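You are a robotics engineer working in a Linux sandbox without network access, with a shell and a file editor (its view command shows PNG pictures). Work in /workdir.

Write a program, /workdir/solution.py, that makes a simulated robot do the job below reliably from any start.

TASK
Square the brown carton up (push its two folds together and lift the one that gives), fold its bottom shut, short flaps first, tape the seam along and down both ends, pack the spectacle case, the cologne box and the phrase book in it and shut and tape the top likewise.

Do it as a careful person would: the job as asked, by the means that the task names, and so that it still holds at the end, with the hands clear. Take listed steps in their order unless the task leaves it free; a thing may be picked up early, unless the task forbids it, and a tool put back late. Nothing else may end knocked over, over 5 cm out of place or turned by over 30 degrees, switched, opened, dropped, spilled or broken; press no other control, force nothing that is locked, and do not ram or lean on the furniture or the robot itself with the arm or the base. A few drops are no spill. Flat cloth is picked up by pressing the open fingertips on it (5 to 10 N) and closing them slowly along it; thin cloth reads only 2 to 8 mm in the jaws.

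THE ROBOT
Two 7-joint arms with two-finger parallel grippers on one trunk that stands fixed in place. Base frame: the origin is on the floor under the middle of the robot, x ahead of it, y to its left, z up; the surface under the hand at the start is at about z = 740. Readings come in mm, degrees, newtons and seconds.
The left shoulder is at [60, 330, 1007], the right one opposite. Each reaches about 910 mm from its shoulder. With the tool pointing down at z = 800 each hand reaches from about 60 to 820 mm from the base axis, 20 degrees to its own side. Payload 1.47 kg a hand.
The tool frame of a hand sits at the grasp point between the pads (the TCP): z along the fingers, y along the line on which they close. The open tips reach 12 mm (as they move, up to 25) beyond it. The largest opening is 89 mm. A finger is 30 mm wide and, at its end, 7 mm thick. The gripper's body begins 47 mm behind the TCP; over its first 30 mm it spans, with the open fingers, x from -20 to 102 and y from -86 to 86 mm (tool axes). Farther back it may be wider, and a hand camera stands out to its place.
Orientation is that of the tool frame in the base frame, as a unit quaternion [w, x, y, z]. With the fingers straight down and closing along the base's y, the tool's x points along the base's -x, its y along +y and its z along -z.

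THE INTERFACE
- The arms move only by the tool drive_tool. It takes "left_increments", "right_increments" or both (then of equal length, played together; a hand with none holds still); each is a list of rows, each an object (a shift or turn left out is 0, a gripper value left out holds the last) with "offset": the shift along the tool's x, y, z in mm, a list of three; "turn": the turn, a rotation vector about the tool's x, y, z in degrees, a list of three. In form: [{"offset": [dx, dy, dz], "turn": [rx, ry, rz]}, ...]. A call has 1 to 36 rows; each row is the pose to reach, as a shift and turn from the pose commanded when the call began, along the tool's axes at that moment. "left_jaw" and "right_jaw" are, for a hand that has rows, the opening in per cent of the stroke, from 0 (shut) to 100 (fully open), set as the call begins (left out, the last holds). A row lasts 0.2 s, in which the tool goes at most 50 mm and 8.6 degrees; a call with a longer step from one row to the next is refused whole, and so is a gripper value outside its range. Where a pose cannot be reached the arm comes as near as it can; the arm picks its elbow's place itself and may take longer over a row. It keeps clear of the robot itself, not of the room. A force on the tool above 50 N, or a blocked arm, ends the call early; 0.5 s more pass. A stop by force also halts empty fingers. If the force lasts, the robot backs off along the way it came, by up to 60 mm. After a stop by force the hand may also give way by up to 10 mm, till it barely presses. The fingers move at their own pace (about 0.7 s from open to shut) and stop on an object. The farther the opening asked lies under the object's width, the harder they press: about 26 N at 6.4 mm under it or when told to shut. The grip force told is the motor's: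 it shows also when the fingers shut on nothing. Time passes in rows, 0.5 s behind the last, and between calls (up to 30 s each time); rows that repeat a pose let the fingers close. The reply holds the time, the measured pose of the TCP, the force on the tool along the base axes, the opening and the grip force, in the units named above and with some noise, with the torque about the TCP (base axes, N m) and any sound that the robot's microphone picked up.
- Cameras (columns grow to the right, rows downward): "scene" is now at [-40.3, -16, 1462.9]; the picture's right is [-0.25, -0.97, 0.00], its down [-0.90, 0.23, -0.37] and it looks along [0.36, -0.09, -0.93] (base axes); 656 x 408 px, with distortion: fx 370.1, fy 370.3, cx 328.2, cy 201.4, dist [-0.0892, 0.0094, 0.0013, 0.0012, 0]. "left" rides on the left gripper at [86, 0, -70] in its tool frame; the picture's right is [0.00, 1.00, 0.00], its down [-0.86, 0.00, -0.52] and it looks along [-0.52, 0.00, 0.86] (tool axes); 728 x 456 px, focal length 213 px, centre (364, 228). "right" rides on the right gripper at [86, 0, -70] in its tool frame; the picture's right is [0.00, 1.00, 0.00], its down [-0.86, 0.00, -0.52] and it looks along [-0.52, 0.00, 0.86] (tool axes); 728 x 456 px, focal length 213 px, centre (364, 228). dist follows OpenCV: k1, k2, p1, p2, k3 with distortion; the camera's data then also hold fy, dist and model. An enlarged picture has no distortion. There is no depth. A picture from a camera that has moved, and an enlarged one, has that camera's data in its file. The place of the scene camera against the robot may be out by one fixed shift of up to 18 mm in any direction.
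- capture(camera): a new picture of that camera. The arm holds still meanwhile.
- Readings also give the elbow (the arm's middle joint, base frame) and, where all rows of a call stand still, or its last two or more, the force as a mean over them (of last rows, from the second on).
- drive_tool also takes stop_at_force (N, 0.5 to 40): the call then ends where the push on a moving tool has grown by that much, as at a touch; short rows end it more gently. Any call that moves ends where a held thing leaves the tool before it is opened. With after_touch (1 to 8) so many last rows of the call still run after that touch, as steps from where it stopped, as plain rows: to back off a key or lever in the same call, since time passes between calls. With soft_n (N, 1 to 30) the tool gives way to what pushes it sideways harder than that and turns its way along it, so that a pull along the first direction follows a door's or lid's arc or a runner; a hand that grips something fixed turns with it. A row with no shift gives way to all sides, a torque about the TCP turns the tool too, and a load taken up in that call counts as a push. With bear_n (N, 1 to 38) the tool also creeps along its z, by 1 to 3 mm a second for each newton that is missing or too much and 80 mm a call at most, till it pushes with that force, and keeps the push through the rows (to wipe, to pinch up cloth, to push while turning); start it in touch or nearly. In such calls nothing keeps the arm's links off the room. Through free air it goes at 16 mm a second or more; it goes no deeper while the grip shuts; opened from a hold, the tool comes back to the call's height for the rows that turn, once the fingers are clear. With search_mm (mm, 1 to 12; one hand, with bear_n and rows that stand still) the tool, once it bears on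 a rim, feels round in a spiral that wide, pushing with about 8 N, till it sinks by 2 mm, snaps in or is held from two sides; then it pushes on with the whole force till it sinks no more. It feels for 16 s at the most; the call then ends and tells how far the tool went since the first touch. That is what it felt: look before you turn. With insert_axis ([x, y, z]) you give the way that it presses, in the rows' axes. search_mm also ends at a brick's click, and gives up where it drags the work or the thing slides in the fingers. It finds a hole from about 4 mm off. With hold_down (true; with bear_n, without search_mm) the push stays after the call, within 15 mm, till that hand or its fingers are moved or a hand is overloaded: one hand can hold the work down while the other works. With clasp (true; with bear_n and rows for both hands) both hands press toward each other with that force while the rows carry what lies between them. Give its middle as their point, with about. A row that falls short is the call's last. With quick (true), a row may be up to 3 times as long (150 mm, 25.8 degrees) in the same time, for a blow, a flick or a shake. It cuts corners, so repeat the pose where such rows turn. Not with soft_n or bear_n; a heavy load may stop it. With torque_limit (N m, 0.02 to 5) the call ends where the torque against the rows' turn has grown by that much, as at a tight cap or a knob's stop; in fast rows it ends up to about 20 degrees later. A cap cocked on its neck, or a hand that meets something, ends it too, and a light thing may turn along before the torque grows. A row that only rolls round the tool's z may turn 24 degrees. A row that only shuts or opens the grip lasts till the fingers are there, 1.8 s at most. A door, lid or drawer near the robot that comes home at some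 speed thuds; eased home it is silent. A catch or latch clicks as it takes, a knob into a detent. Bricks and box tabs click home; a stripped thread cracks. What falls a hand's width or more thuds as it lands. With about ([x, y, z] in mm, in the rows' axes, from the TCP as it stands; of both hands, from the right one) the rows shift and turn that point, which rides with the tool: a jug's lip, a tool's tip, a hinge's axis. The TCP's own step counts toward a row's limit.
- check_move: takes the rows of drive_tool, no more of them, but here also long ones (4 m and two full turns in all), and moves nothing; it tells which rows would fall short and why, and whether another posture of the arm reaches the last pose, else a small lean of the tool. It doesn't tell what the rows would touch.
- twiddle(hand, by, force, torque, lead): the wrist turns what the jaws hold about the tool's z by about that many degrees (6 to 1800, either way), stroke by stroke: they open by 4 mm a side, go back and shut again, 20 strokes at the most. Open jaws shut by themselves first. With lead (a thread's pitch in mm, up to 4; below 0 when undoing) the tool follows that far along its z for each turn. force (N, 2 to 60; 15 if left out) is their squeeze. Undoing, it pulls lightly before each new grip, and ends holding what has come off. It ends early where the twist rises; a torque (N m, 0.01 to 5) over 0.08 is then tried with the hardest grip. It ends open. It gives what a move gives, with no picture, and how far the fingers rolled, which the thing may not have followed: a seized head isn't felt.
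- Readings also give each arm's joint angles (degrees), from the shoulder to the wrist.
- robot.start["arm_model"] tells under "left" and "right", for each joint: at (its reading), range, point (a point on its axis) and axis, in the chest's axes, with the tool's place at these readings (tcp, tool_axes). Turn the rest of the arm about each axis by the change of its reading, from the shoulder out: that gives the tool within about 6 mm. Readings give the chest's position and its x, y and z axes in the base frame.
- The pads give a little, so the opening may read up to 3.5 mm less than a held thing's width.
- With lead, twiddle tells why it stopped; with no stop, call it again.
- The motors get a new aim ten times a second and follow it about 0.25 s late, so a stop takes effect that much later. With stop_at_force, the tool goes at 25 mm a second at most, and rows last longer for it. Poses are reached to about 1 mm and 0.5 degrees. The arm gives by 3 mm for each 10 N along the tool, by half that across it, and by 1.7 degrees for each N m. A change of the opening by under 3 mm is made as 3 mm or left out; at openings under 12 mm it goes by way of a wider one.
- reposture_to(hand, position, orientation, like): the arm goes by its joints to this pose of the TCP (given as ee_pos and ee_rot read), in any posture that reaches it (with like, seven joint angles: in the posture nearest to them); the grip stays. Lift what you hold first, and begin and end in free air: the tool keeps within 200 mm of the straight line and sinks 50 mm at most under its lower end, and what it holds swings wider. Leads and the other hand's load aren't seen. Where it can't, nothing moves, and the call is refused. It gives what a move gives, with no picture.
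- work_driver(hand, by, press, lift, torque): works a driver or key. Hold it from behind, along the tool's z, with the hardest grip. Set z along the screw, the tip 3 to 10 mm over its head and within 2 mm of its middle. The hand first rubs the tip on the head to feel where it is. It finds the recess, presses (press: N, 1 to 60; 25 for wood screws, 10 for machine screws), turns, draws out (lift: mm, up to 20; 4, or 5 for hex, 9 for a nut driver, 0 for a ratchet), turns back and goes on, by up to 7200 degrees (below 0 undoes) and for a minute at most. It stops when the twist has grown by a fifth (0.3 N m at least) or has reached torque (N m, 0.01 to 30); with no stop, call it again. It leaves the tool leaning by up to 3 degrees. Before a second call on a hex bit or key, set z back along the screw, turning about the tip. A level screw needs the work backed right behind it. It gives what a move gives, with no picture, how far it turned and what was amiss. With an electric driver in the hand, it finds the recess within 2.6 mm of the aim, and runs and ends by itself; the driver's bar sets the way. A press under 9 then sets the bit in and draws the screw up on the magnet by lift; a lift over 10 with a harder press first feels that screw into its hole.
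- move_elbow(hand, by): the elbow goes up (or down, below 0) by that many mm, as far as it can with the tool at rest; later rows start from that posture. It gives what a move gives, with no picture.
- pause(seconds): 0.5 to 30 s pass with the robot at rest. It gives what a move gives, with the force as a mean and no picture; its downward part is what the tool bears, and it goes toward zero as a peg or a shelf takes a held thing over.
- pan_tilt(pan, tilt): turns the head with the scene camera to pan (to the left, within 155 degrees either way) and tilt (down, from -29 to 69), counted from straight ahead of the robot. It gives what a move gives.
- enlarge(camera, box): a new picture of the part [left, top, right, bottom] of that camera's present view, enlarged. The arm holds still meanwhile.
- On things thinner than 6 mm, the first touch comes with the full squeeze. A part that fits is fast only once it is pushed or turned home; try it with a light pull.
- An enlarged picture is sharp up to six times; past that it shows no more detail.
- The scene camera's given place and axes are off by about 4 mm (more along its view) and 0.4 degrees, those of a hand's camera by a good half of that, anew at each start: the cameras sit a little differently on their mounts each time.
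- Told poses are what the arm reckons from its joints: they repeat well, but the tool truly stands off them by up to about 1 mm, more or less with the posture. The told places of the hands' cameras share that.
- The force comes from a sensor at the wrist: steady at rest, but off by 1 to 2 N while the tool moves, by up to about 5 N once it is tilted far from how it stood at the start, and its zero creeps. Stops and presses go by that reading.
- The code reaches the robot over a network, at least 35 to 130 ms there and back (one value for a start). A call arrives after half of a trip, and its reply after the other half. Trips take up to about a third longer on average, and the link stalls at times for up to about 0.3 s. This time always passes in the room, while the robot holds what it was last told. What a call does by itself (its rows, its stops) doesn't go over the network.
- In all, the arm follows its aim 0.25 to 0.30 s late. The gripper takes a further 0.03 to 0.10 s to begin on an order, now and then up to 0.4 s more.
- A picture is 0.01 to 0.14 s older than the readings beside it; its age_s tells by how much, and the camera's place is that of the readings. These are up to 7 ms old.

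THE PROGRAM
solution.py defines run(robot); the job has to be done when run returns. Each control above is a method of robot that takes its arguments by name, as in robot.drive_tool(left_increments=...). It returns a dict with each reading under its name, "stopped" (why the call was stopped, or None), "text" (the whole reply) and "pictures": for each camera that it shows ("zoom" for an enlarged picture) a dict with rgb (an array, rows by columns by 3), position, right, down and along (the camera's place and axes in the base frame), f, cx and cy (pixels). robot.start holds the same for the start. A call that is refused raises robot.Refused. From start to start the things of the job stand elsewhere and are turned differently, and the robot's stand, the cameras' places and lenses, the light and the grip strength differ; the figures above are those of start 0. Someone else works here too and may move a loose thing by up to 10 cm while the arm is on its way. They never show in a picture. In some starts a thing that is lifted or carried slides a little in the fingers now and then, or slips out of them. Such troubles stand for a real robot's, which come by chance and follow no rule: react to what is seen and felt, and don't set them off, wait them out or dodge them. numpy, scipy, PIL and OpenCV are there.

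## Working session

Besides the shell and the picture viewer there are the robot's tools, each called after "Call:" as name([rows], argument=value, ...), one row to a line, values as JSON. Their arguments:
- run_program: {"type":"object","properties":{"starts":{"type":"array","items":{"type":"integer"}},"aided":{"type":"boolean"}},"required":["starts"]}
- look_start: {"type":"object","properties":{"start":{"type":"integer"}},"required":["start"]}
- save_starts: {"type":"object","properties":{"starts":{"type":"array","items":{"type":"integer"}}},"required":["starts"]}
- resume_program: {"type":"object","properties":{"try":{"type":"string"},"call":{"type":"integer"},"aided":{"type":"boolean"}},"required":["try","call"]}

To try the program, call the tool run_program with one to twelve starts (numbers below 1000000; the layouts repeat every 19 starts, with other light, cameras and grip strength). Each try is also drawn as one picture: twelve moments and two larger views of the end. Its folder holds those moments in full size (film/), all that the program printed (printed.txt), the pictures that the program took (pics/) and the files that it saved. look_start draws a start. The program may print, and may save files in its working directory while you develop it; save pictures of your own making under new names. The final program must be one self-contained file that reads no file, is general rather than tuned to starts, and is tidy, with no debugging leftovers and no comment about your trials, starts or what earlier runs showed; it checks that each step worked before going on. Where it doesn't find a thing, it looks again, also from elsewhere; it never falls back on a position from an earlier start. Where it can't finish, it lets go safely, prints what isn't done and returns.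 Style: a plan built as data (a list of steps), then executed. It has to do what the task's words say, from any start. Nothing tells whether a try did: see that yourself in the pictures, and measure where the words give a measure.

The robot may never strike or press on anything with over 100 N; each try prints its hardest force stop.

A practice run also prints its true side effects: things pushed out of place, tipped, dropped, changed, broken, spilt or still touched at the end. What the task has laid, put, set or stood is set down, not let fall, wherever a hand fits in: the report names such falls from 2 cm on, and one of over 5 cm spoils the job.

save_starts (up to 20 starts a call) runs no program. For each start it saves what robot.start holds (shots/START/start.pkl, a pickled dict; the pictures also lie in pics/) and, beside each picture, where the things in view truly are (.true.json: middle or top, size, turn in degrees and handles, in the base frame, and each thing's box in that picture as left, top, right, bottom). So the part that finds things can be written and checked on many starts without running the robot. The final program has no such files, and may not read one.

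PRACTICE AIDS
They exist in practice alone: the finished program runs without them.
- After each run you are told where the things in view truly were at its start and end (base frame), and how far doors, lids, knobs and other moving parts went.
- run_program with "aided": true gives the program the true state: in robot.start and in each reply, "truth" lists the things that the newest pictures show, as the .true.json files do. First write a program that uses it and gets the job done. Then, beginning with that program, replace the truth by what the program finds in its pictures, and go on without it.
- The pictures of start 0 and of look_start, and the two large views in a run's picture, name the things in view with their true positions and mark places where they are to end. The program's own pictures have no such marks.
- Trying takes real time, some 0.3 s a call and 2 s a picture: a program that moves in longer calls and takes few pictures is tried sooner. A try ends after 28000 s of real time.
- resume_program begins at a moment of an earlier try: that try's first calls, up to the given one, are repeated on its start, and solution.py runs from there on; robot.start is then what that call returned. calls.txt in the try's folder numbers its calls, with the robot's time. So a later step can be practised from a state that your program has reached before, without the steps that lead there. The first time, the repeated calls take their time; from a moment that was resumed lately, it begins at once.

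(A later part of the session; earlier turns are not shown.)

```bash
cd /workdir; ls; wc -l src/*.py
```

```text
dev
pics
runs
shots
solution.py
src
start0
  160 src/1_geom.py
  360 src/2_arms.py
  149 src/3_shapes.py
  246 src/4_eyes.py
  162 src/5_poses.py
  700 src/6_job.py
 1777 total
```

```bash
cd /workdir; cat src/2_arms.py
```

```text
# ------------------------------------------------------------------ the arms

STROKE = 88.7
FINGER_HALF_WIDTH, FINGER_THICKNESS = 15.0, 7.0
WRIST_TO_TCP, EASY_REACH = 247.0, 625.0
TRAVEL_HEIGHT, MIDLINE, ELBOW_ROOM = TABLE + 390, -230.0, 220.0
TOLERABLE, HOPELESS = 1.5, 20.0    # as faults
MAST = np.linspace(vec(-90, 0, TABLE), vec(-60, 0, TABLE + 720), 12)
CAMERA = vec(90, 0, -80)
# An arm is reckoned as a chain of points from the shoulder over the TCP to the camera.
ELBOW, WRIST, GRIPPER, TCP = 4, 10, 12, 15
LINK_POINTS = np.array([np.interp(np.arange(17), [0, ELBOW, WRIST, 11, TCP, 16], knot) for knot in np.eye(6)]).T


def tip_reach(opening):
    """How far the fingertips stand out beyond the TCP."""
    return float(np.interp(opening, [0, 20, 44.5, 55, 64, STROKE], [24.5, 25.2, 23.7, 22.3, 20.6, 12.3]))


def fingertips(point, R, opening, x=0.0, y=0.0):
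    """Tool pose that has the spot (x, y) of the fingertips' plane at a point."""
    return Pose(point - R @ vec(x, y, tip_reach(opening)), R)


def hand_parts(opening):
    """Boxes round the gripper's body, its camera, its fingers and their knuckles."""
    half = opening / 2
    finger = [block((-17, 17), (half - 2, half + 14), (-22, tip_reach(opening) + 2)),
              block((-16, 16), (half, half + 45), (-55, -30))]
    return [block((-45, 31), (-56, 56), (-68, -46)), block((65, 110), (-20, 20), (-105, -60)),
            *[part * vec(1, side, 1) for side in (1, -1) for part in finger]]


def fault(margin, comfortable):
    """Nothing for a comfortable margin, one for no margin, and steeply more beyond."""
    return np.maximum(1 - margin / comfortable, 0) ** 4


class Postures(NamedTuple):
    """Postures in which an arm can begin a way."""
    faults: np.ndarray
    joints: np.ndarray
    links: np.ndarray    # by posture, moment and point of the chain


class Arm:
    """Kinematics of one arm, to choose a posture that lasts through a whole way."""

    def __init__(self, start, hand):
        model, chest = start['arm_model'][hand], np.array(start['chest axes'])
        self.side = SIDE[hand]
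        self.at, self.limits = np.array(model['at']), np.array(model['range'])
        self.points = start['chest position'] + np.array(model['point']) @ chest
        self.axes = np.array([unit(a) for a in np.array(model['axis']) @ chest])
        self.tool = Pose(start['chest position'] + np.array(model['tcp']) @ chest,
                         (np.array(model['tool_axes']) @ chest).T)
        self.seeds = np.random.default_rng(0).uniform(
            [-120, -50, -120, 70, -90, -20, -160], [120, 50, 120, 160, 90, 110, 160], (120, 7))

    def in_reach(self, pose):
        """The pose, drawn toward the shoulder as far as the arm's length asks."""
        out = pose.place(-WRIST_TO_TCP * Z) - self.points[1]
        reach = EASY_REACH + 50 * np.linalg.norm(np.cross(unit(out), pose.R[:, 2])) ** 2
        excess = np.linalg.norm(out[:2]) - math.sqrt(max(reach ** 2 - out[2] ** 2, 0))
        return pose.moved(-max(excess, 0) * unit(out * (X + Y)))

    def forward(self, joints):
        """TCP, tool axes, joint points and joint axes for rows of joint angles."""
        R, t = np.tile(np.eye(3), (len(joints), 1, 1)), np.zeros((len(joints), 3))
        points, directions = [], []
        for point, axis, angle in zip(self.points, self.axes, np.radians(joints - self.at).T):
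            points.append(R @ point + t)
            directions.append(R @ axis)
            R = R @ Rotation.from_rotvec(angle[:, None] * axis).as_matrix()
            t = points[-1] - R @ point
        return R @ self.tool.p + t, R @ self.tool.R, np.stack(points, 1), np.stack(directions, 1)

    def solve(self, joints, pose, rounds):
        """Least joint motion toward a pose; also gives what is still missing."""
        for _ in range(rounds):
            p, R, points, directions = self.forward(joints)
            error = np.hstack([pose.p - p, 300 * Rotation.from_matrix(pose.R @ R.swapaxes(1, 2)).as_rotvec()])
            jacobian = np.concatenate([np.cross(directions, p[:, None] - points), 300 * directions], 2)
            gram = jacobian.swapaxes(1, 2) @ jacobian + 100 * np.eye(6)
            change = np.degrees(jacobian @ np.linalg.solve(gram, error[..., None]))[..., 0]
            change *= np.minimum(1, 20 / (np.abs(change).max(1, keepdims=True) + 1e-9))
            joints = np.clip(joints + change, *self.limits.T)
        return joints, np.linalg.norm(error, axis=1)

    def skeleton(self, joints):
        """The chain of points for rows of joint angles."""
        p, R, points, _ = self.forward(joints)
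        knots = np.stack([*points.swapaxes(0, 1)[1:6:2], p - WRIST_TO_TCP * R[:, :, 2], p, p + R @ CAMERA], 1)
        return np.einsum('ij,njk->nik', LINK_POINTS, knots)

    @staticmethod
    def crowding(links, room):
        """How badly the links come near the furniture, the arm's own column and the mast."""
        arm = links[:, :, ELBOW:GRIPPER + 2]
        beside_column = links[:, :, WRIST] - links[:, :, 0]
        beside_column[..., 2] = np.maximum(beside_column[..., 2], 0)
        return (fault((arm[..., 2] - 50 - np.maximum(room.height(arm, 62), TABLE + 60)).min((1, 2)), 60)
                + fault(np.linalg.norm(beside_column, axis=2).min(1) - 140, 60)
                + fault(np.linalg.norm(arm[..., None, :] - MAST, axis=4).min((1, 2, 3)) - 95, 60))

    def postures(self, rows, present, room, settled):
        """Plays the rows from many postures, or from the present one alone, and keeps the best."""
        first = present[None]
        if not settled:
            first, missing = self.solve(np.vstack([first, self.seeds]), rows[0], 40)
            first = first[missing <= max(2, missing.min())]
        joints, links, to_limit, short = first, [], [], []
        for pose in rows:
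            joints, missing = self.solve(joints, pose, 4)
            links.append(self.skeleton(joints))
            to_limit.append(np.minimum(joints - self.limits[:, 0], self.limits[:, 1] - joints).min(1))
            short.append(missing)
        links = np.stack(links, 1)
        faults = (fault(np.min(to_limit, 0) - 4, 30) + np.max(short, 0) / 2 + self.crowding(links, room)
                  + (first[:, 2] / 200) ** 2 + np.abs(first - present).sum(1) / 2000)
        best = np.argsort(faults)[:30]
        return Postures(faults[best], first[best], links[best].astype(np.float32))


class Grip(NamedTuple):
    tool: Pose       # in the thing's frame
    hover: Pose      # from where the hand's camera looks for the thing
    width: float     # of the thing between the pads
    wide: float      # the opening on the way down
    tight: float     # the opening that is asked for to hold it
    firm: bool = True    # whether the thing keeps its pose between the pads


@dataclass
class Load:
    hand: str
    name: str
    grip: Grip
    opening: float
    first_seen: Pose = None    # the thing in the tool's frame, before it was lifted
    slid: Pose = STILL         # what the tool has to make up for since then


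class Hands:
    """Moves both hands through poses given in the base frame."""

    def __init__(self, robot):
        self.robot, self.reply = robot, robot.start
        self.arms = {hand: Arm(robot.start, hand) for hand in SIDE}
        self.aim = {hand: self.pose(hand) for hand in SIDE}
        self.zero = {hand: np.zeros(3) for hand in SIDE}
        self.load = None

    def call(self, name, **arguments):
        try:
            reply = getattr(self.robot, name)(**arguments)
        except self.robot.Refused as refusal:
            raise Trouble(f'{name} was refused: {refusal}') from refusal
        if 'left_ee_pos' in reply:
            self.reply = reply
        return reply

    def pose(self, hand):
        w, x, y, z = self.reply[hand + '_ee_rot']
        return Pose(np.array(self.reply[hand + '_ee_pos']), Rotation.from_quat([x, y, z, w]).as_matrix())

    def joints(self, hand):
        return np.array(self.reply[hand + '_joint angles'])

    def opening(self, hand):
        return self.reply[hand + '_width']

    def force(self, hand):
        return np.array(self.reply[hand + '_contact_force']) - self.zero[hand]

    def wait(self, seconds):
        self.call('pause', seconds=seconds)

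    def tare(self, *hands):
        self.wait(0.5)
        for hand in hands:
            self.zero[hand] = self.zero[hand] + self.force(hand)

    def increments(self, rows):
        def from_aim(aim, poses):
            return [{'offset': (aim.inverse() @ pose).p.tolist(), 'turn': rotation.tolist()}
                    for pose, rotation in zip(poses, running_turns(aim.R, [pose.R for pose in poses]))]

        return {hand + '_increments': from_aim(self.aim[hand], poses) for hand, poses in rows.items()}

    def play(self, rows, openings=None, **options):
        """Plays equally long lists of poses; tells whether a touch ended them."""
        count = len(next(iter(rows.values())))
        jaws = {hand + '_jaw': min(100.0, 100 * width / STROKE) for hand, width in (openings or {}).items()}
        for first in range(0, count, 36):
            increments = self.increments({hand: poses[first:first + 36] for hand, poses in rows.items()})
            reply = self.call('drive_tool', **increments, **(jaws if first == 0 else {}), **options)
            stop = reply['stopped'] or ('a pose is out of reach' if 'out of reach' in reply['text'] else None)
            wanted = {hand: rows.get(hand, [self.aim[hand]] * count) for hand in SIDE}
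            self.aim = {hand: self.pose(hand) if stop else wanted[hand][:first + 36][-1] for hand in SIDE}
            self.check_load()
            if stop and 'changed' in stop:
                return True
            if stop:
                # Open fingers that come off the flaps are reported like a lost load.
                where = re.search(r'stopped in row (\d+) .*the held thing left', reply['text'])
                if not where:
                    raise Hindered(stop)
                row = min(first + int(where[1]), count) - 1
                return self.move({hand: poses[row:] for hand, poses in wanted.items()}, 45, 8, **options)
        return False

    def grip(self, hand, name, grip):
        self.set_jaws({hand: grip.tight})
        self.load = Load(hand, name, grip, self.opening(hand))

    def let_go(self, opening):
        hand, self.load = self.load.hand, None
        self.set_jaws({hand: opening})

    def holds(self, hand):
        return self.load is not None and self.load.hand == hand

    def slid(self, hand):
        return self.load.slid if self.holds(hand) else STILL

    def check_load(self):
        load = self.load
        if load and self.opening(load.hand) < load.opening - 3.5:
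            self.load = None
            raise Trouble(f'the {load.name} slipped out of the fingers')

    def ease_off(self):
        """Gives way to whatever the hands bear on."""
        for _ in range(4):
            pushes = {hand: self.force(hand) for hand in SIDE if np.linalg.norm(self.force(hand)) > 9}
            if pushes:
                self.shift({hand: 8 * unit(push) for hand, push in pushes.items()}, 4)

    def move(self, ways, step=35, twist=7, openings=None, **options):
        """Takes each hand through its pose or list of poses."""
        ways = {hand: [self.aim[hand]] + as_way(way) for hand, way in ways.items()}
        return self.play(dict(zip(ways, fill_in(list(ways.values()), step, twist))), openings, **options)

    def feel_way(self, ways, step=15):
        """Moves slowly where nothing should be met."""
        require(not self.move(ways, step, stop_at_force=10), 'something is in the way')

    def shift(self, offsets, step=35, **options):
        return self.move({hand: self.aim[hand].moved(offset) for hand, offset in offsets.items()}, step, **options)

    def set_jaws(self, openings):
        self.play({hand: [self.aim[hand]] for hand in openings}, openings)

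    def press(self, directions, newtons, stiffness, reach=25):
        """Feeds each hand along its direction till it pushes with that force."""
        fed = dict.fromkeys(directions, 0.0)
        for _ in range(14):
            lack = {hand: newtons + self.force(hand) @ way for hand, way in directions.items()}
            if max(map(abs, lack.values())) < 0.7 + 0.1 * newtons:
                return
            feed = {hand: float(np.clip(lack[hand] / stiffness, -6, 6)) for hand in directions}
            fed = {hand: fed[hand] + feed[hand] for hand in directions}
            require(max(fed.values()) < reach, 'nothing pushes back where the carton should be')
            self.play({hand: [self.aim[hand].moved(feed[hand] * way * part) for part in (0.5, 1, 1, 1)]
                       for hand, way in directions.items()})
        raise Trouble('the push does not settle')

    def aloft(self, hand, pose):
        """The pose at a height where neither hand nor load can swing into anything, and that on its own side."""
        over = pose.at_height(TRAVEL_HEIGHT + (80 if self.holds(hand) else 0))
        intrusion = max(0, ELBOW_ROOM - SIDE[hand] * (pose.p[1] - MIDLINE))
        return [self.arms[hand].in_reach(over.moved(aside * SIDE[hand] * Y)) for aside in (0, intrusion)]

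    def withdraw(self, **options):
        """Takes both hands straight up and then apart; where the arms hinder each other, a little apart first."""
        for sidestep in (0, 40, 80):
            first = {hand: self.aim[hand].moved(sidestep * vec(0, side, 0.3)) for hand, side in SIDE.items()}
            ways = {hand: [pose] + self.aloft(hand, pose) for hand, pose in first.items()}
            ways = {hand: way for hand, way in ways.items() if self.aim[hand].gap(way[-1])[0] > 2}
            with suppress(Hindered):
                if not (ways and self.move(ways, 45, **options)):
                    return
            self.ease_off()
        raise Trouble('the hands cannot be withdrawn')

    def back_out(self):
        """Withdraws by feel, as it is not known what the hands are near."""
        self.ease_off()
        self.withdraw(stop_at_force=15)

    def rows_from_aloft(self, ways):
        ways = {hand: self.aloft(hand, way[0])[::-1] + way for hand, way in ways.items()}
        return {hand: way[:1] + rows for (hand, way), rows in zip(ways.items(), fill_in(list(ways.values()), 60, 15))}

    def fault_of(self, hand, way, room):
        """How badly a way suits an arm that has the room to itself."""
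        rows = self.rows_from_aloft({hand: way})[hand]
        return self.arms[hand].postures(rows, self.joints(hand), room, False).faults[0]

    def rank_postures(self, hand, rows, room, settled):
        """An arm's postures for rows that are played beside the other arm's, and their faults."""
        own, other = (self.arms[side].postures(rows.get(side, [self.aim[side]]), self.joints(side), room, fixed)
                      for side, fixed in ((hand, False), (OTHER[hand], OTHER[hand] in settled)))
        faults = own.faults.copy()
        for i, links in enumerate(own.links):
            gaps = np.linalg.norm(links[:, 2:, None] - other.links[:, :, None, 2:], axis=4)
            gaps[:, :, GRIPPER - 1:, GRIPPER - 1:] = np.inf
            faults[i] += np.min(fault(gaps.min((1, 2, 3)) - 95, 70) + other.faults - other.faults.min())
        return own.joints, faults

    def reposture(self, hand, pose, joints):
        """Tells whether the arm got to the pose, if not in that posture then in its present one."""
        x, y, z, w = Rotation.from_matrix(pose.R).as_quat().tolist()
        try:
            reply = self.call('reposture_to', hand=hand, position=pose.p.tolist(), orientation=[w, x, y, z],
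                              like=joints.tolist())
        except Trouble:
            if self.falling_short({hand: [pose]}):
                return False
            self.move({hand: pose}, 45)
            return True
        self.aim[hand] = self.pose(hand) if reply['stopped'] else pose
        self.check_load()
        require(not reply['stopped'], reply['stopped'])
        return True

    def falling_short(self, rows):
        """The hands that could not play their rows to the end."""
        picks = np.unique(np.linspace(0, len(next(iter(rows.values()))) - 1, 36).round().astype(int))
        reply = self.call('check_move', **self.increments({hand: [rows[hand][i] for i in picks] for hand in rows}))
        return [hand for hand in rows if f'{hand} hand would fall short' in reply['text']]

    def begin(self, ways, room):
        """Brings hands high over the first poses of their ways, in postures that last all along."""
        self.withdraw()
        rows, tried = self.rows_from_aloft(ways), {hand: [] for hand in ways}
        unfit = list(ways)
        for _ in range(5):
            for hand in unfit.copy():
                joints, faults = self.rank_postures(hand, rows, room, SIDE.keys() - set(unfit))
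                require(faults.min() < HOPELESS, f'the {hand} arm cannot get there')
                faults += sum(0.5 * (np.abs(joints - earlier).max(1) < 25) for earlier in tried[hand])
                tried[hand].append(joints[faults.argmin()])
                if self.reposture(hand, rows[hand][0], tried[hand][-1]):
                    unfit.remove(hand)
            unfit = unfit or self.falling_short(rows)
            if not unfit:
                self.move({hand: self.aloft(hand, way[0])[0] for hand, way in ways.items()}, 45)
                return
        raise Trouble(f'the {unfit[0]} arm has no posture for it')

    def outlines(self):
        """Convex bodies that enclose both arms."""
        bodies, cube = [], block(*[(-52, 52)] * 3)
        for hand, arm in self.arms.items():
            bodies += [self.pose(hand).place(part) for part in hand_parts(self.opening(hand))]
            bodies += [point + cube for point in arm.skeleton(self.joints(hand)[None])[0, :TCP - 1]]
        return bodies
```

```bash
cd /workdir; sed -n 1,360p src/6_job.py
```

```text
# ------------------------------------------------------------------ the steps

# Where both arms work on the carton at ease.
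SQUARING_PLACE, WORKPLACE, PACKING_PLACE = vec(418, -260), vec(378, -250), vec(378, -210)


def choose_site(things, room, needs, easiest, leeway):
    """Where to work: in easy reach of both arms, and with the other things off the rectangles needs(site)."""
    others = np.vstack([pose.place(rim(name)) for name, pose in things.items()])

    def site_fault(site):
        x, y, _ = site.p
        clear = min(clearance(others, pose, np.outer([1, -1], [*half, 1000])) for pose, half in needs(site))
        off = np.abs(site.p[:2] - easiest) / leeway
        return (fault(clear, 45) + fault(room.back - x - 118, 45) + fault(x - room.front - 55, 45)
                + np.sum(off ** 4 + 0.02 * off ** 2))

    return min((on_table(x, y) for x in range(330, 461, 10) for y in range(-400, -79, 10)), key=site_fault)


class Job:
    def __init__(self, robot):
        self.hands = Hands(robot)
        self.eyes = Eyes(self.hands)
        self.room = Room(200.0, 120.0, 550.0, 120.0)
        self.carton, self.shape = on_table(450, MIDLINE), 'flat'
        self.things = dict.fromkeys([GUN, *ITEMS], self.carton)    # where the loose things were last seen
        self.site = self.carton                                    # where the carton was set down
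        self.places = {}                                           # where things that were taken up came from

    # -- getting about and finding things

    def enter(self, ways, openings):
        """Brings hands to the first poses of their ways, by way of the travel height."""
        self.hands.begin(ways, self.room)
        self.hands.move({hand: way[0] for hand, way in ways.items()}, 45, openings=openings)

    def park(self, *which):
        self.hands.withdraw()
        for hand in which:
            rest = Pose(vec(230, 540 * SIDE[hand], TRAVEL_HEIGHT), DOWN)
            if self.hands.aim[hand].gap(rest)[0] > 10:
                self.enter({hand: [rest]}, {})

    def overhead_view(self, hand):
        lookout = Pose(vec(470, MIDLINE + 230 * SIDE[hand], TRAVEL_HEIGHT), turn(Y, -30) @ DOWN)
        self.enter({hand: [lookout]}, {hand: STROKE})
        return self.eyes.view(hand)

    def viewpoints(self):
        """Views of the table from the head, and then from high over each half."""
        self.park(*SIDE)
        for pan, tilt in HEAD_POSES:
            self.hands.call('pan_tilt', pan=pan, tilt=tilt)
            yield self.eyes.view('scene')
        yield from map(self.overhead_view, SIDE)

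    def look_around(self):
        """Finds the carton and the loose things anew, roughly; gives those that are nowhere to be seen."""
        guesses = {self.shape: (self.carton, 400), **{name: (pose, 800) for name, pose in self.things.items()}}
        doubts = dict.fromkeys(guesses, ROUGH_FIT)
        poses = {name: pose for name, (pose, _) in guesses.items()}
        for view in self.viewpoints():
            for name in [name for name in guesses if doubts[name] > SURE_FIT]:
                doubt, pose = search(name, view, *guesses[name])
                if doubt < doubts[name]:
                    doubts[name], poses[name] = doubt, pose
            if max(doubts.values()) <= SURE_FIT:
                break
        self.carton, self.things = poses.pop(self.shape), poses
        return [name for name in doubts if doubts[name] == ROUGH_FIT]

    def align_head(self):
        """Works out how far the head's camera is off its told place, from things that a hand's camera sees too."""
        self.look_around()
        view, rough = self.overhead_view('left'), self.things
        errors = [find(name, [view], rough[name], 50).pose.p - rough[name].p for name in ITEMS]
        self.eyes.offsets['scene'] = self.eyes.offsets['scene'] + np.median(errors, 0)

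    def survey(self):
        unseen = self.look_around()
        require(not unseen, 'nowhere to be seen: ' + ', '.join(unseen))
        self.room = find_room(next(self.viewpoints()), self.carton, self.things)

    def home_in(self, name, guess, hover):
        """Keeps hands at hover(pose) till their cameras find the thing where they are aimed."""
        for _ in range(4):
            sighting = find(name, self.eyes.look(hover(guess)), guess, 140)
            distance, angle = guess.gap(sighting.pose)
            require(sighting.misfit < ROUGH_FIT and angle < 60, f'"{name}" is not where it was seen')
            self.hands.move(hover(sighting.pose))
            if sighting.misfit < GOOD_FIT and distance < 15 and angle < 6:
                return sighting.pose
            guess = sighting.pose
        raise Trouble(f'no steady sight of "{name}"')

    # -- moving by the carton's frame

    def in_base(self, local, carton=None):
        """Ways in the base frame from poses or ways in the carton's, making up for a load that has slid."""
        return {hand: [(carton or self.carton) @ pose @ self.hands.slid(hand) for pose in as_way(way)]
                for hand, way in local.items()}

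    def follow(self, local, step=35, **options):
        return self.hands.move(self.in_base(local), step, **options)

    def feel_way(self, local):
        self.hands.feel_way(self.in_base(local))

    def aim_at_carton(self, hover):
        self.carton = self.home_in(self.shape, self.carton, partial(self.in_base, hover))

    def approach_carton(self, local, openings, height=90):
        """Takes the hands over the first of their poses in the carton's frame, and looks."""
        hover = {hand: way[0].moved(height * Z) for hand, way in local.items()}
        self.enter(self.in_base({hand: [hover[hand]] + way for hand, way in local.items()}), openings)
        self.aim_at_carton(hover)
        self.hands.tare(*SIDE)

    def carry_carton(self, frames, step, **options):
        """Moves the carton's frame through poses, both hands riding with it."""
        grips = {hand: self.carton.inverse() @ self.hands.aim[hand] for hand in SIDE}
        rows = fill_in([[self.carton] + frames], step, 3)[0]
        touched = self.hands.move({hand: [frame @ grip for frame in rows] for hand, grip in grips.items()}, **options)
        self.carton = frames[-1]
        return touched

    def inward(self):
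        return {hand: -side * self.carton.R[:, 1] for hand, side in SIDE.items()}

    # -- checks

    def inspect(self, shape):
        """Views of both ends of the carton, which may have got a new shape."""
        top = max(np.vstack(outline(name))[:, 2].max() for name in (self.shape, shape))
        self.enter(self.in_base({hand: facing_end(hand, top) for hand in SIDE}), dict.fromkeys(SIDE, STROKE))
        return self.eyes.look(SIDE)

    def has_become(self, shape):
        """Whether the carton shows this shape rather than its former one."""
        views = self.inspect(shape)
        former, new = (find(name, views, self.carton, 140) for name in (self.shape, shape))
        if new.misfit > min(former.misfit, GOOD_FIT):
            return False
        self.carton, self.shape = new.pose, shape
        return True

    def is_taped(self, shape, middle):
        """Whether tape shows all along the seam and down both ends."""
        views, top = self.inspect(shape), middle + LONG_HINGE + HALF_BOARD
        carton = find(shape, views, self.carton, 140).pose
        half = np.array([vec(0, along, top) for along in range(0, 97, 16)]
                        + [vec(0, HALF_LENGTH + HALF_BOARD, top - down) for down in (15, 35)])
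        if not all(shows_tape(view, carton, half * vec(1, side, 1)) for view, side in zip(views, SIDE.values())):
            return False
        self.carton, self.shape = carton, shape
        return True

    def is_packed(self, name):
        item = ITEMS[name]
        area = max(area_inside(view, self.carton, item.colour) for view in self.eyes.look(['scene', *SIDE]))
        note('area', area / (item.size[0] * item.size[1]))
        if area < 0.15 * item.size[0] * item.size[1]:
            return False
        del self.things[name]
        return True

    # -- the carton's body

    def slide_flat(self):
        """Slides the flat carton to where both folds and all later steps have room."""
        hands = self.hands
        goal = choose_site(self.things, self.room, lambda site: [(site, (40, 215))] + [
            (self.carton.toward(site, part), (118, 175)) for part in (0.25, 0.5, 0.75, 1)], SQUARING_PLACE, (60, 150))
        rest = {hand: fingertips(vec(0, 130 * side, 14), from_end(hand, 65), FOLD_OPENING, -FINGER_HALF_WIDTH)
                for hand, side in SIDE.items()}
        self.approach_carton({hand: [pose, self.carton.inverse() @ goal @ pose] for hand, pose in rest.items()},
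                             dict.fromkeys(SIDE, FOLD_OPENING), 130)
        self.feel_way({hand: pose.moved(4 * Z) for hand, pose in rest.items()})
        hands.press(dict.fromkeys(SIDE, -Z), 8, 3.5)
        self.carry_carton([goal], 8)
        hands.shift(dict.fromkeys(SIDE, 130 * Z), 15)
        self.aim_at_carton({hand: pose.moved(130 * Z) for hand, pose in rest.items()})
        require(np.all(np.less(self.carton.gap(goal), (30, 8))), 'it did not come along')

    def square_up(self):
        """Pushes the folds together, lifts the left one and bends the creases past square."""
        hands = self.hands

        def folds(*slopes):
            pairs = np.vstack([np.linspace(first, last, 9)[1:] for first, last in zip(slopes, slopes[1:])])
            return {hand: [on_folds(hand, *pair) for pair in pairs] for hand in SIDE}

        beside = {hand: on_folds(hand, 0, 0, 9) for hand in SIDE}
        whole = folds((0, 0), (63, 63), (8, 72))
        self.approach_carton({hand: [beside[hand]] + whole[hand] for hand in SIDE},
                             dict.fromkeys(SIDE, FOLD_OPENING), 110)
        self.feel_way({hand: pose.moved(8 * Z) for hand, pose in beside.items()})
        self.follow(beside, 3)
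        hands.press(self.inward(), 22, 3.3)
        off_middle = np.mean([(self.carton.inverse() @ hands.pose(hand)).p[1] - beside[hand].p[1] for hand in SIDE])
        self.carton = self.carton @ STILL.moved(off_middle * Y)
        hands.shift({'left': 36 * Z + 2 * self.inward()['left']}, 2)
        self.follow(folds((13, 2), (25, 8)), 6)
        self.follow(folds((25, 8), (45, 45), (63, 63)), 10)
        hands.wait(15)
        self.follow(folds((63, 63), (45, 41), (8, 72)), 10)
        hands.shift({hand: -25 * way for hand, way in self.inward().items()}, 3)
        self.carton = self.carton @ STILL.moved(52 * Y)

    def roll(self, easiest, angle=90):
        """Clasps the end walls and, close over the table, takes the carton to a free site and rolls it away."""
        hands = self.hands
        site = choose_site(self.things, self.room, lambda site: [
            (self.carton.toward(site, part), (118, 135)) for part in (0.5, 1)], easiest, (40, 65))
        frames = [site @ tipped(self.shape, part).moved(20 * Z) for part in sweep(0, angle, 15)]
        gap = 32 if self.shape == 'tube' else 18
        beside, clasp = ({hand: on_end_wall(hand, self.shape, -angle / 2, off) for hand in SIDE} for off in (gap, -2))
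        rolling = [self.carton.inverse() @ frame for frame in [*frames, frames[-1].moved(-20 * Z)]]
        self.approach_carton({hand: [beside[hand], *[frame @ clasp[hand] for frame in rolling]] for hand in SIDE},
                             dict.fromkeys(SIDE, CLASP_OPENING), 130)
        self.feel_way(beside)
        self.follow(clasp, 3)
        hands.press(self.inward(), 12, 2.5)
        try:
            self.carry_carton([self.carton.moved(20 * Z), *frames], 10)
            require(all(hands.force(hand) @ way < -4 for hand, way in self.inward().items()), 'the carton slipped out')
        finally:
            self.carton = self.site = site
            lowest = min(hands.aim[hand].p[2] for hand in SIDE)
            hands.shift(dict.fromkeys(SIDE, min(TABLE + 35 - lowest, -20) * Z), 1.5, stop_at_force=3)
            hands.shift({hand: -20 * way for hand, way in self.inward().items()}, 4)

    # -- the flaps

    def shut_bottom(self):
        """Folds opposite flaps together; the short ones go far in, so that they stay down."""
        hands = self.hands

        def arcs(on_flap, first, last):
            return {hand: [on_flap(hand, angle) for angle in sweep(first, last, 7)] for hand in SIDE}

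        short, long = arcs(on_short_bottom_flap, -22, 150), arcs(on_long_bottom_flap, -22, 86)
        across = {hand: [on_short_bottom_flap(hand, 70).moved(100 * Z), long[hand][0].moved(60 * Z), long[hand][0]]
                  for hand in SIDE}
        self.approach_carton({hand: short[hand] + across[hand] + long[hand] for hand in SIDE},
                             dict.fromkeys(SIDE, 0))
        self.feel_way({hand: way[0] for hand, way in short.items()})
        self.follow(short)
        peek(self, 'short')
        hands.press({hand: -way for hand, way in self.inward().items()}, 9, 2)
        peek(self, 'spread')
        self.follow(arcs(on_short_bottom_flap, 150, 70))
        self.follow(across, 20)
        peek(self, 'across')
        require(not self.follow(long, stop_at_force=16), 'the long flaps are blocked')
        peek(self, 'long')
        hands.shift(dict.fromkeys(SIDE, -8 * Z), 2)
        peek(self, 'pressed')
        hands.wait(20)
        self.follow(arcs(on_long_bottom_flap, 84, 35))
        hands.shift(dict.fromkeys(SIDE, 60 * Z))

    def shut_top(self):
        """Folds the short flaps, and holds them down till a long flap lies over them."""
        hands = self.hands
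        angles = {'left': [*sweep(-22, 55, 7), *np.linspace(60, 99, 7), *[99] * 7],
                  'right': [*sweep(-22, 55, 7), *[55] * 7, *np.linspace(60, 94, 7)]}
        short = {hand: [on_short_top_flap(hand, angle) for angle in angles[hand]] for hand in SIDE}

        def long(hand, first, last):
            return [on_long_top_flap(hand, angle) for angle in sweep(first, last, 7)]

        wide = {hand: on_long_top_flap(hand, -55).moved(-20 * side * X) for hand, side in SIDE.items()}
        round_corner = [short['left'][-1].moved(vec(0, 25, 45)), short['left'][-1].moved(vec(0, 100, 70)),
                        wide['left'].moved(vec(0, 120, 50)), wide['left']]
        over_the_top = [short['right'][-1].moved(vec(5, 0, 110)), short['right'][-1].moved(vec(40, -50, 110)),
                        wide['right'].at_height(TOP_UP + 190), wide['right']]
        self.approach_carton(in_turn(short, {'left': round_corner + long('left', -55, 56)},
                                     {'right': over_the_top[:2]}, {'left': long('left', 56, 90)},
                                     {'right': over_the_top[2:] + long('right', -55, 90)}),
                             {'left': 0, 'right': STROKE})
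        self.feel_way({hand: way[0] for hand, way in short.items()})
        self.follow(short)
        peek(self, 'short')
        hands.shift({'right': -8 * Z}, 3)
        hands.press({'right': -Z}, 16, 2.5)
        self.follow({'left': round_corner}, 20)
        peek(self, 'held')
        require(not self.follow({'left': long('left', -55, 56)}, stop_at_force=16), 'the near long flap is blocked')
        peek(self, 'near 62')
        self.follow({'right': over_the_top[:2]}, 15)
        peek(self, 'left alone')
        self.follow({'left': long('left', 56, 90)})
        hands.press({'left': -Z}, 14, 2.5)
        peek(self, 'near')
        self.follow({'right': over_the_top[2:]}, 25, openings={'right': 0})
        require(not self.follow({'right': long('right', -55, 86)}, stop_at_force=16), 'the far long flap is blocked')
        hands.shift({'right': -8 * Z}, 2)
        peek(self, 'far')
        hands.wait(20)
        self.follow({hand: long(hand, 84, 35) for hand in SIDE})
        hands.shift(dict.fromkeys(SIDE, 60 * Z))

    def flare_flaps(self):
        """Bends the long flaps outward, so that the gripper's knuckles fit between them."""
        ways = {hand: [inside_long_flap(hand, angle) for angle in sweep(-18, 90, 7)] for hand in SIDE}
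        self.approach_carton(ways, dict.fromkeys(SIDE, 0))
        self.feel_way({hand: way[0] for hand, way in ways.items()})
        self.follow(ways)
        self.follow({hand: way[:6:-1] for hand, way in ways.items()})
        self.hands.shift(dict.fromkeys(SIDE, 80 * Z))

    # -- taking things up and setting them down

    def way_to(self, hand, thing, grip):
        at = thing @ grip.tool
        return [self.hands.arms[hand].in_reach(thing @ grip.hover), at.moved(45 * Z), at]

    def obstacles(self, but):
        """Frames and corners of the carton and the other loose things."""
        return [(self.carton, np.vstack(outline(self.shape))),
                *[(pose, np.vstack([part, part * (X + Y)])) for name, pose in self.things.items() if name != but
                  for part in outline(name)]]

    def cramped(self, name, way, opening):
        """How badly a hand that goes this way for a thing comes near anything else."""
        poses = way[:1] + fill_in([way], 30, 30)[0]
        points = np.vstack([pose.place(part) for pose in poses for part in hand_parts(opening)])
        return (fault(min(clearance(points, *obstacle) for obstacle in self.obstacles(name)), 15)
                + fault((points[:, 2] + 10 - self.room.height(points, 15)).min(), 12))

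    def awkwardness(self, name, hand, grip, onward=()):
        """How badly a grip on a thing and the poses that follow suit a hand."""
        way = self.way_to(hand, self.things[name], grip)
        return self.cramped(name, way, grip.wide) + self.hands.fault_of(hand, [*way, *onward], self.room)

    def best_grip(self, name, grips, onward):
        """The least awkwardness, and the hand and grip that have it; onward(hand, grip) gives what follows."""
        self.hands.withdraw()
        return min(((self.awkwardness(name, *choice, onward(*choice)), *choice) for choice in product(SIDE, grips)),
                   key=itemgetter(0))

    def choose_grip(self, name, grips, onward):
        """The hand and grip that suit best, once the thing lies clear."""
        for draws_left in (2, 1, 0):
            least, hand, grip = self.best_grip(name, grips, onward)
            note('pack fault', least)
            if least < TOLERABLE or not draws_left:
                return hand, grip
            self.draw_clear(name, self.way_to_better_place(name, hand, grips))

    def way_to_better_place(self, name, taker, grips):
        """The shift over the table after which a thing is best to take."""
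        thing, shoulder = self.things[name], self.hands.arms[taker].points[1] * (X + Y) + TABLE * Z

        def way_fault(way):
            swept = np.vstack([thing.moved(part * way).place(rim(name)) for part in (0.25, 0.5, 0.75, 1)])
            end = thing.moved(way)
```

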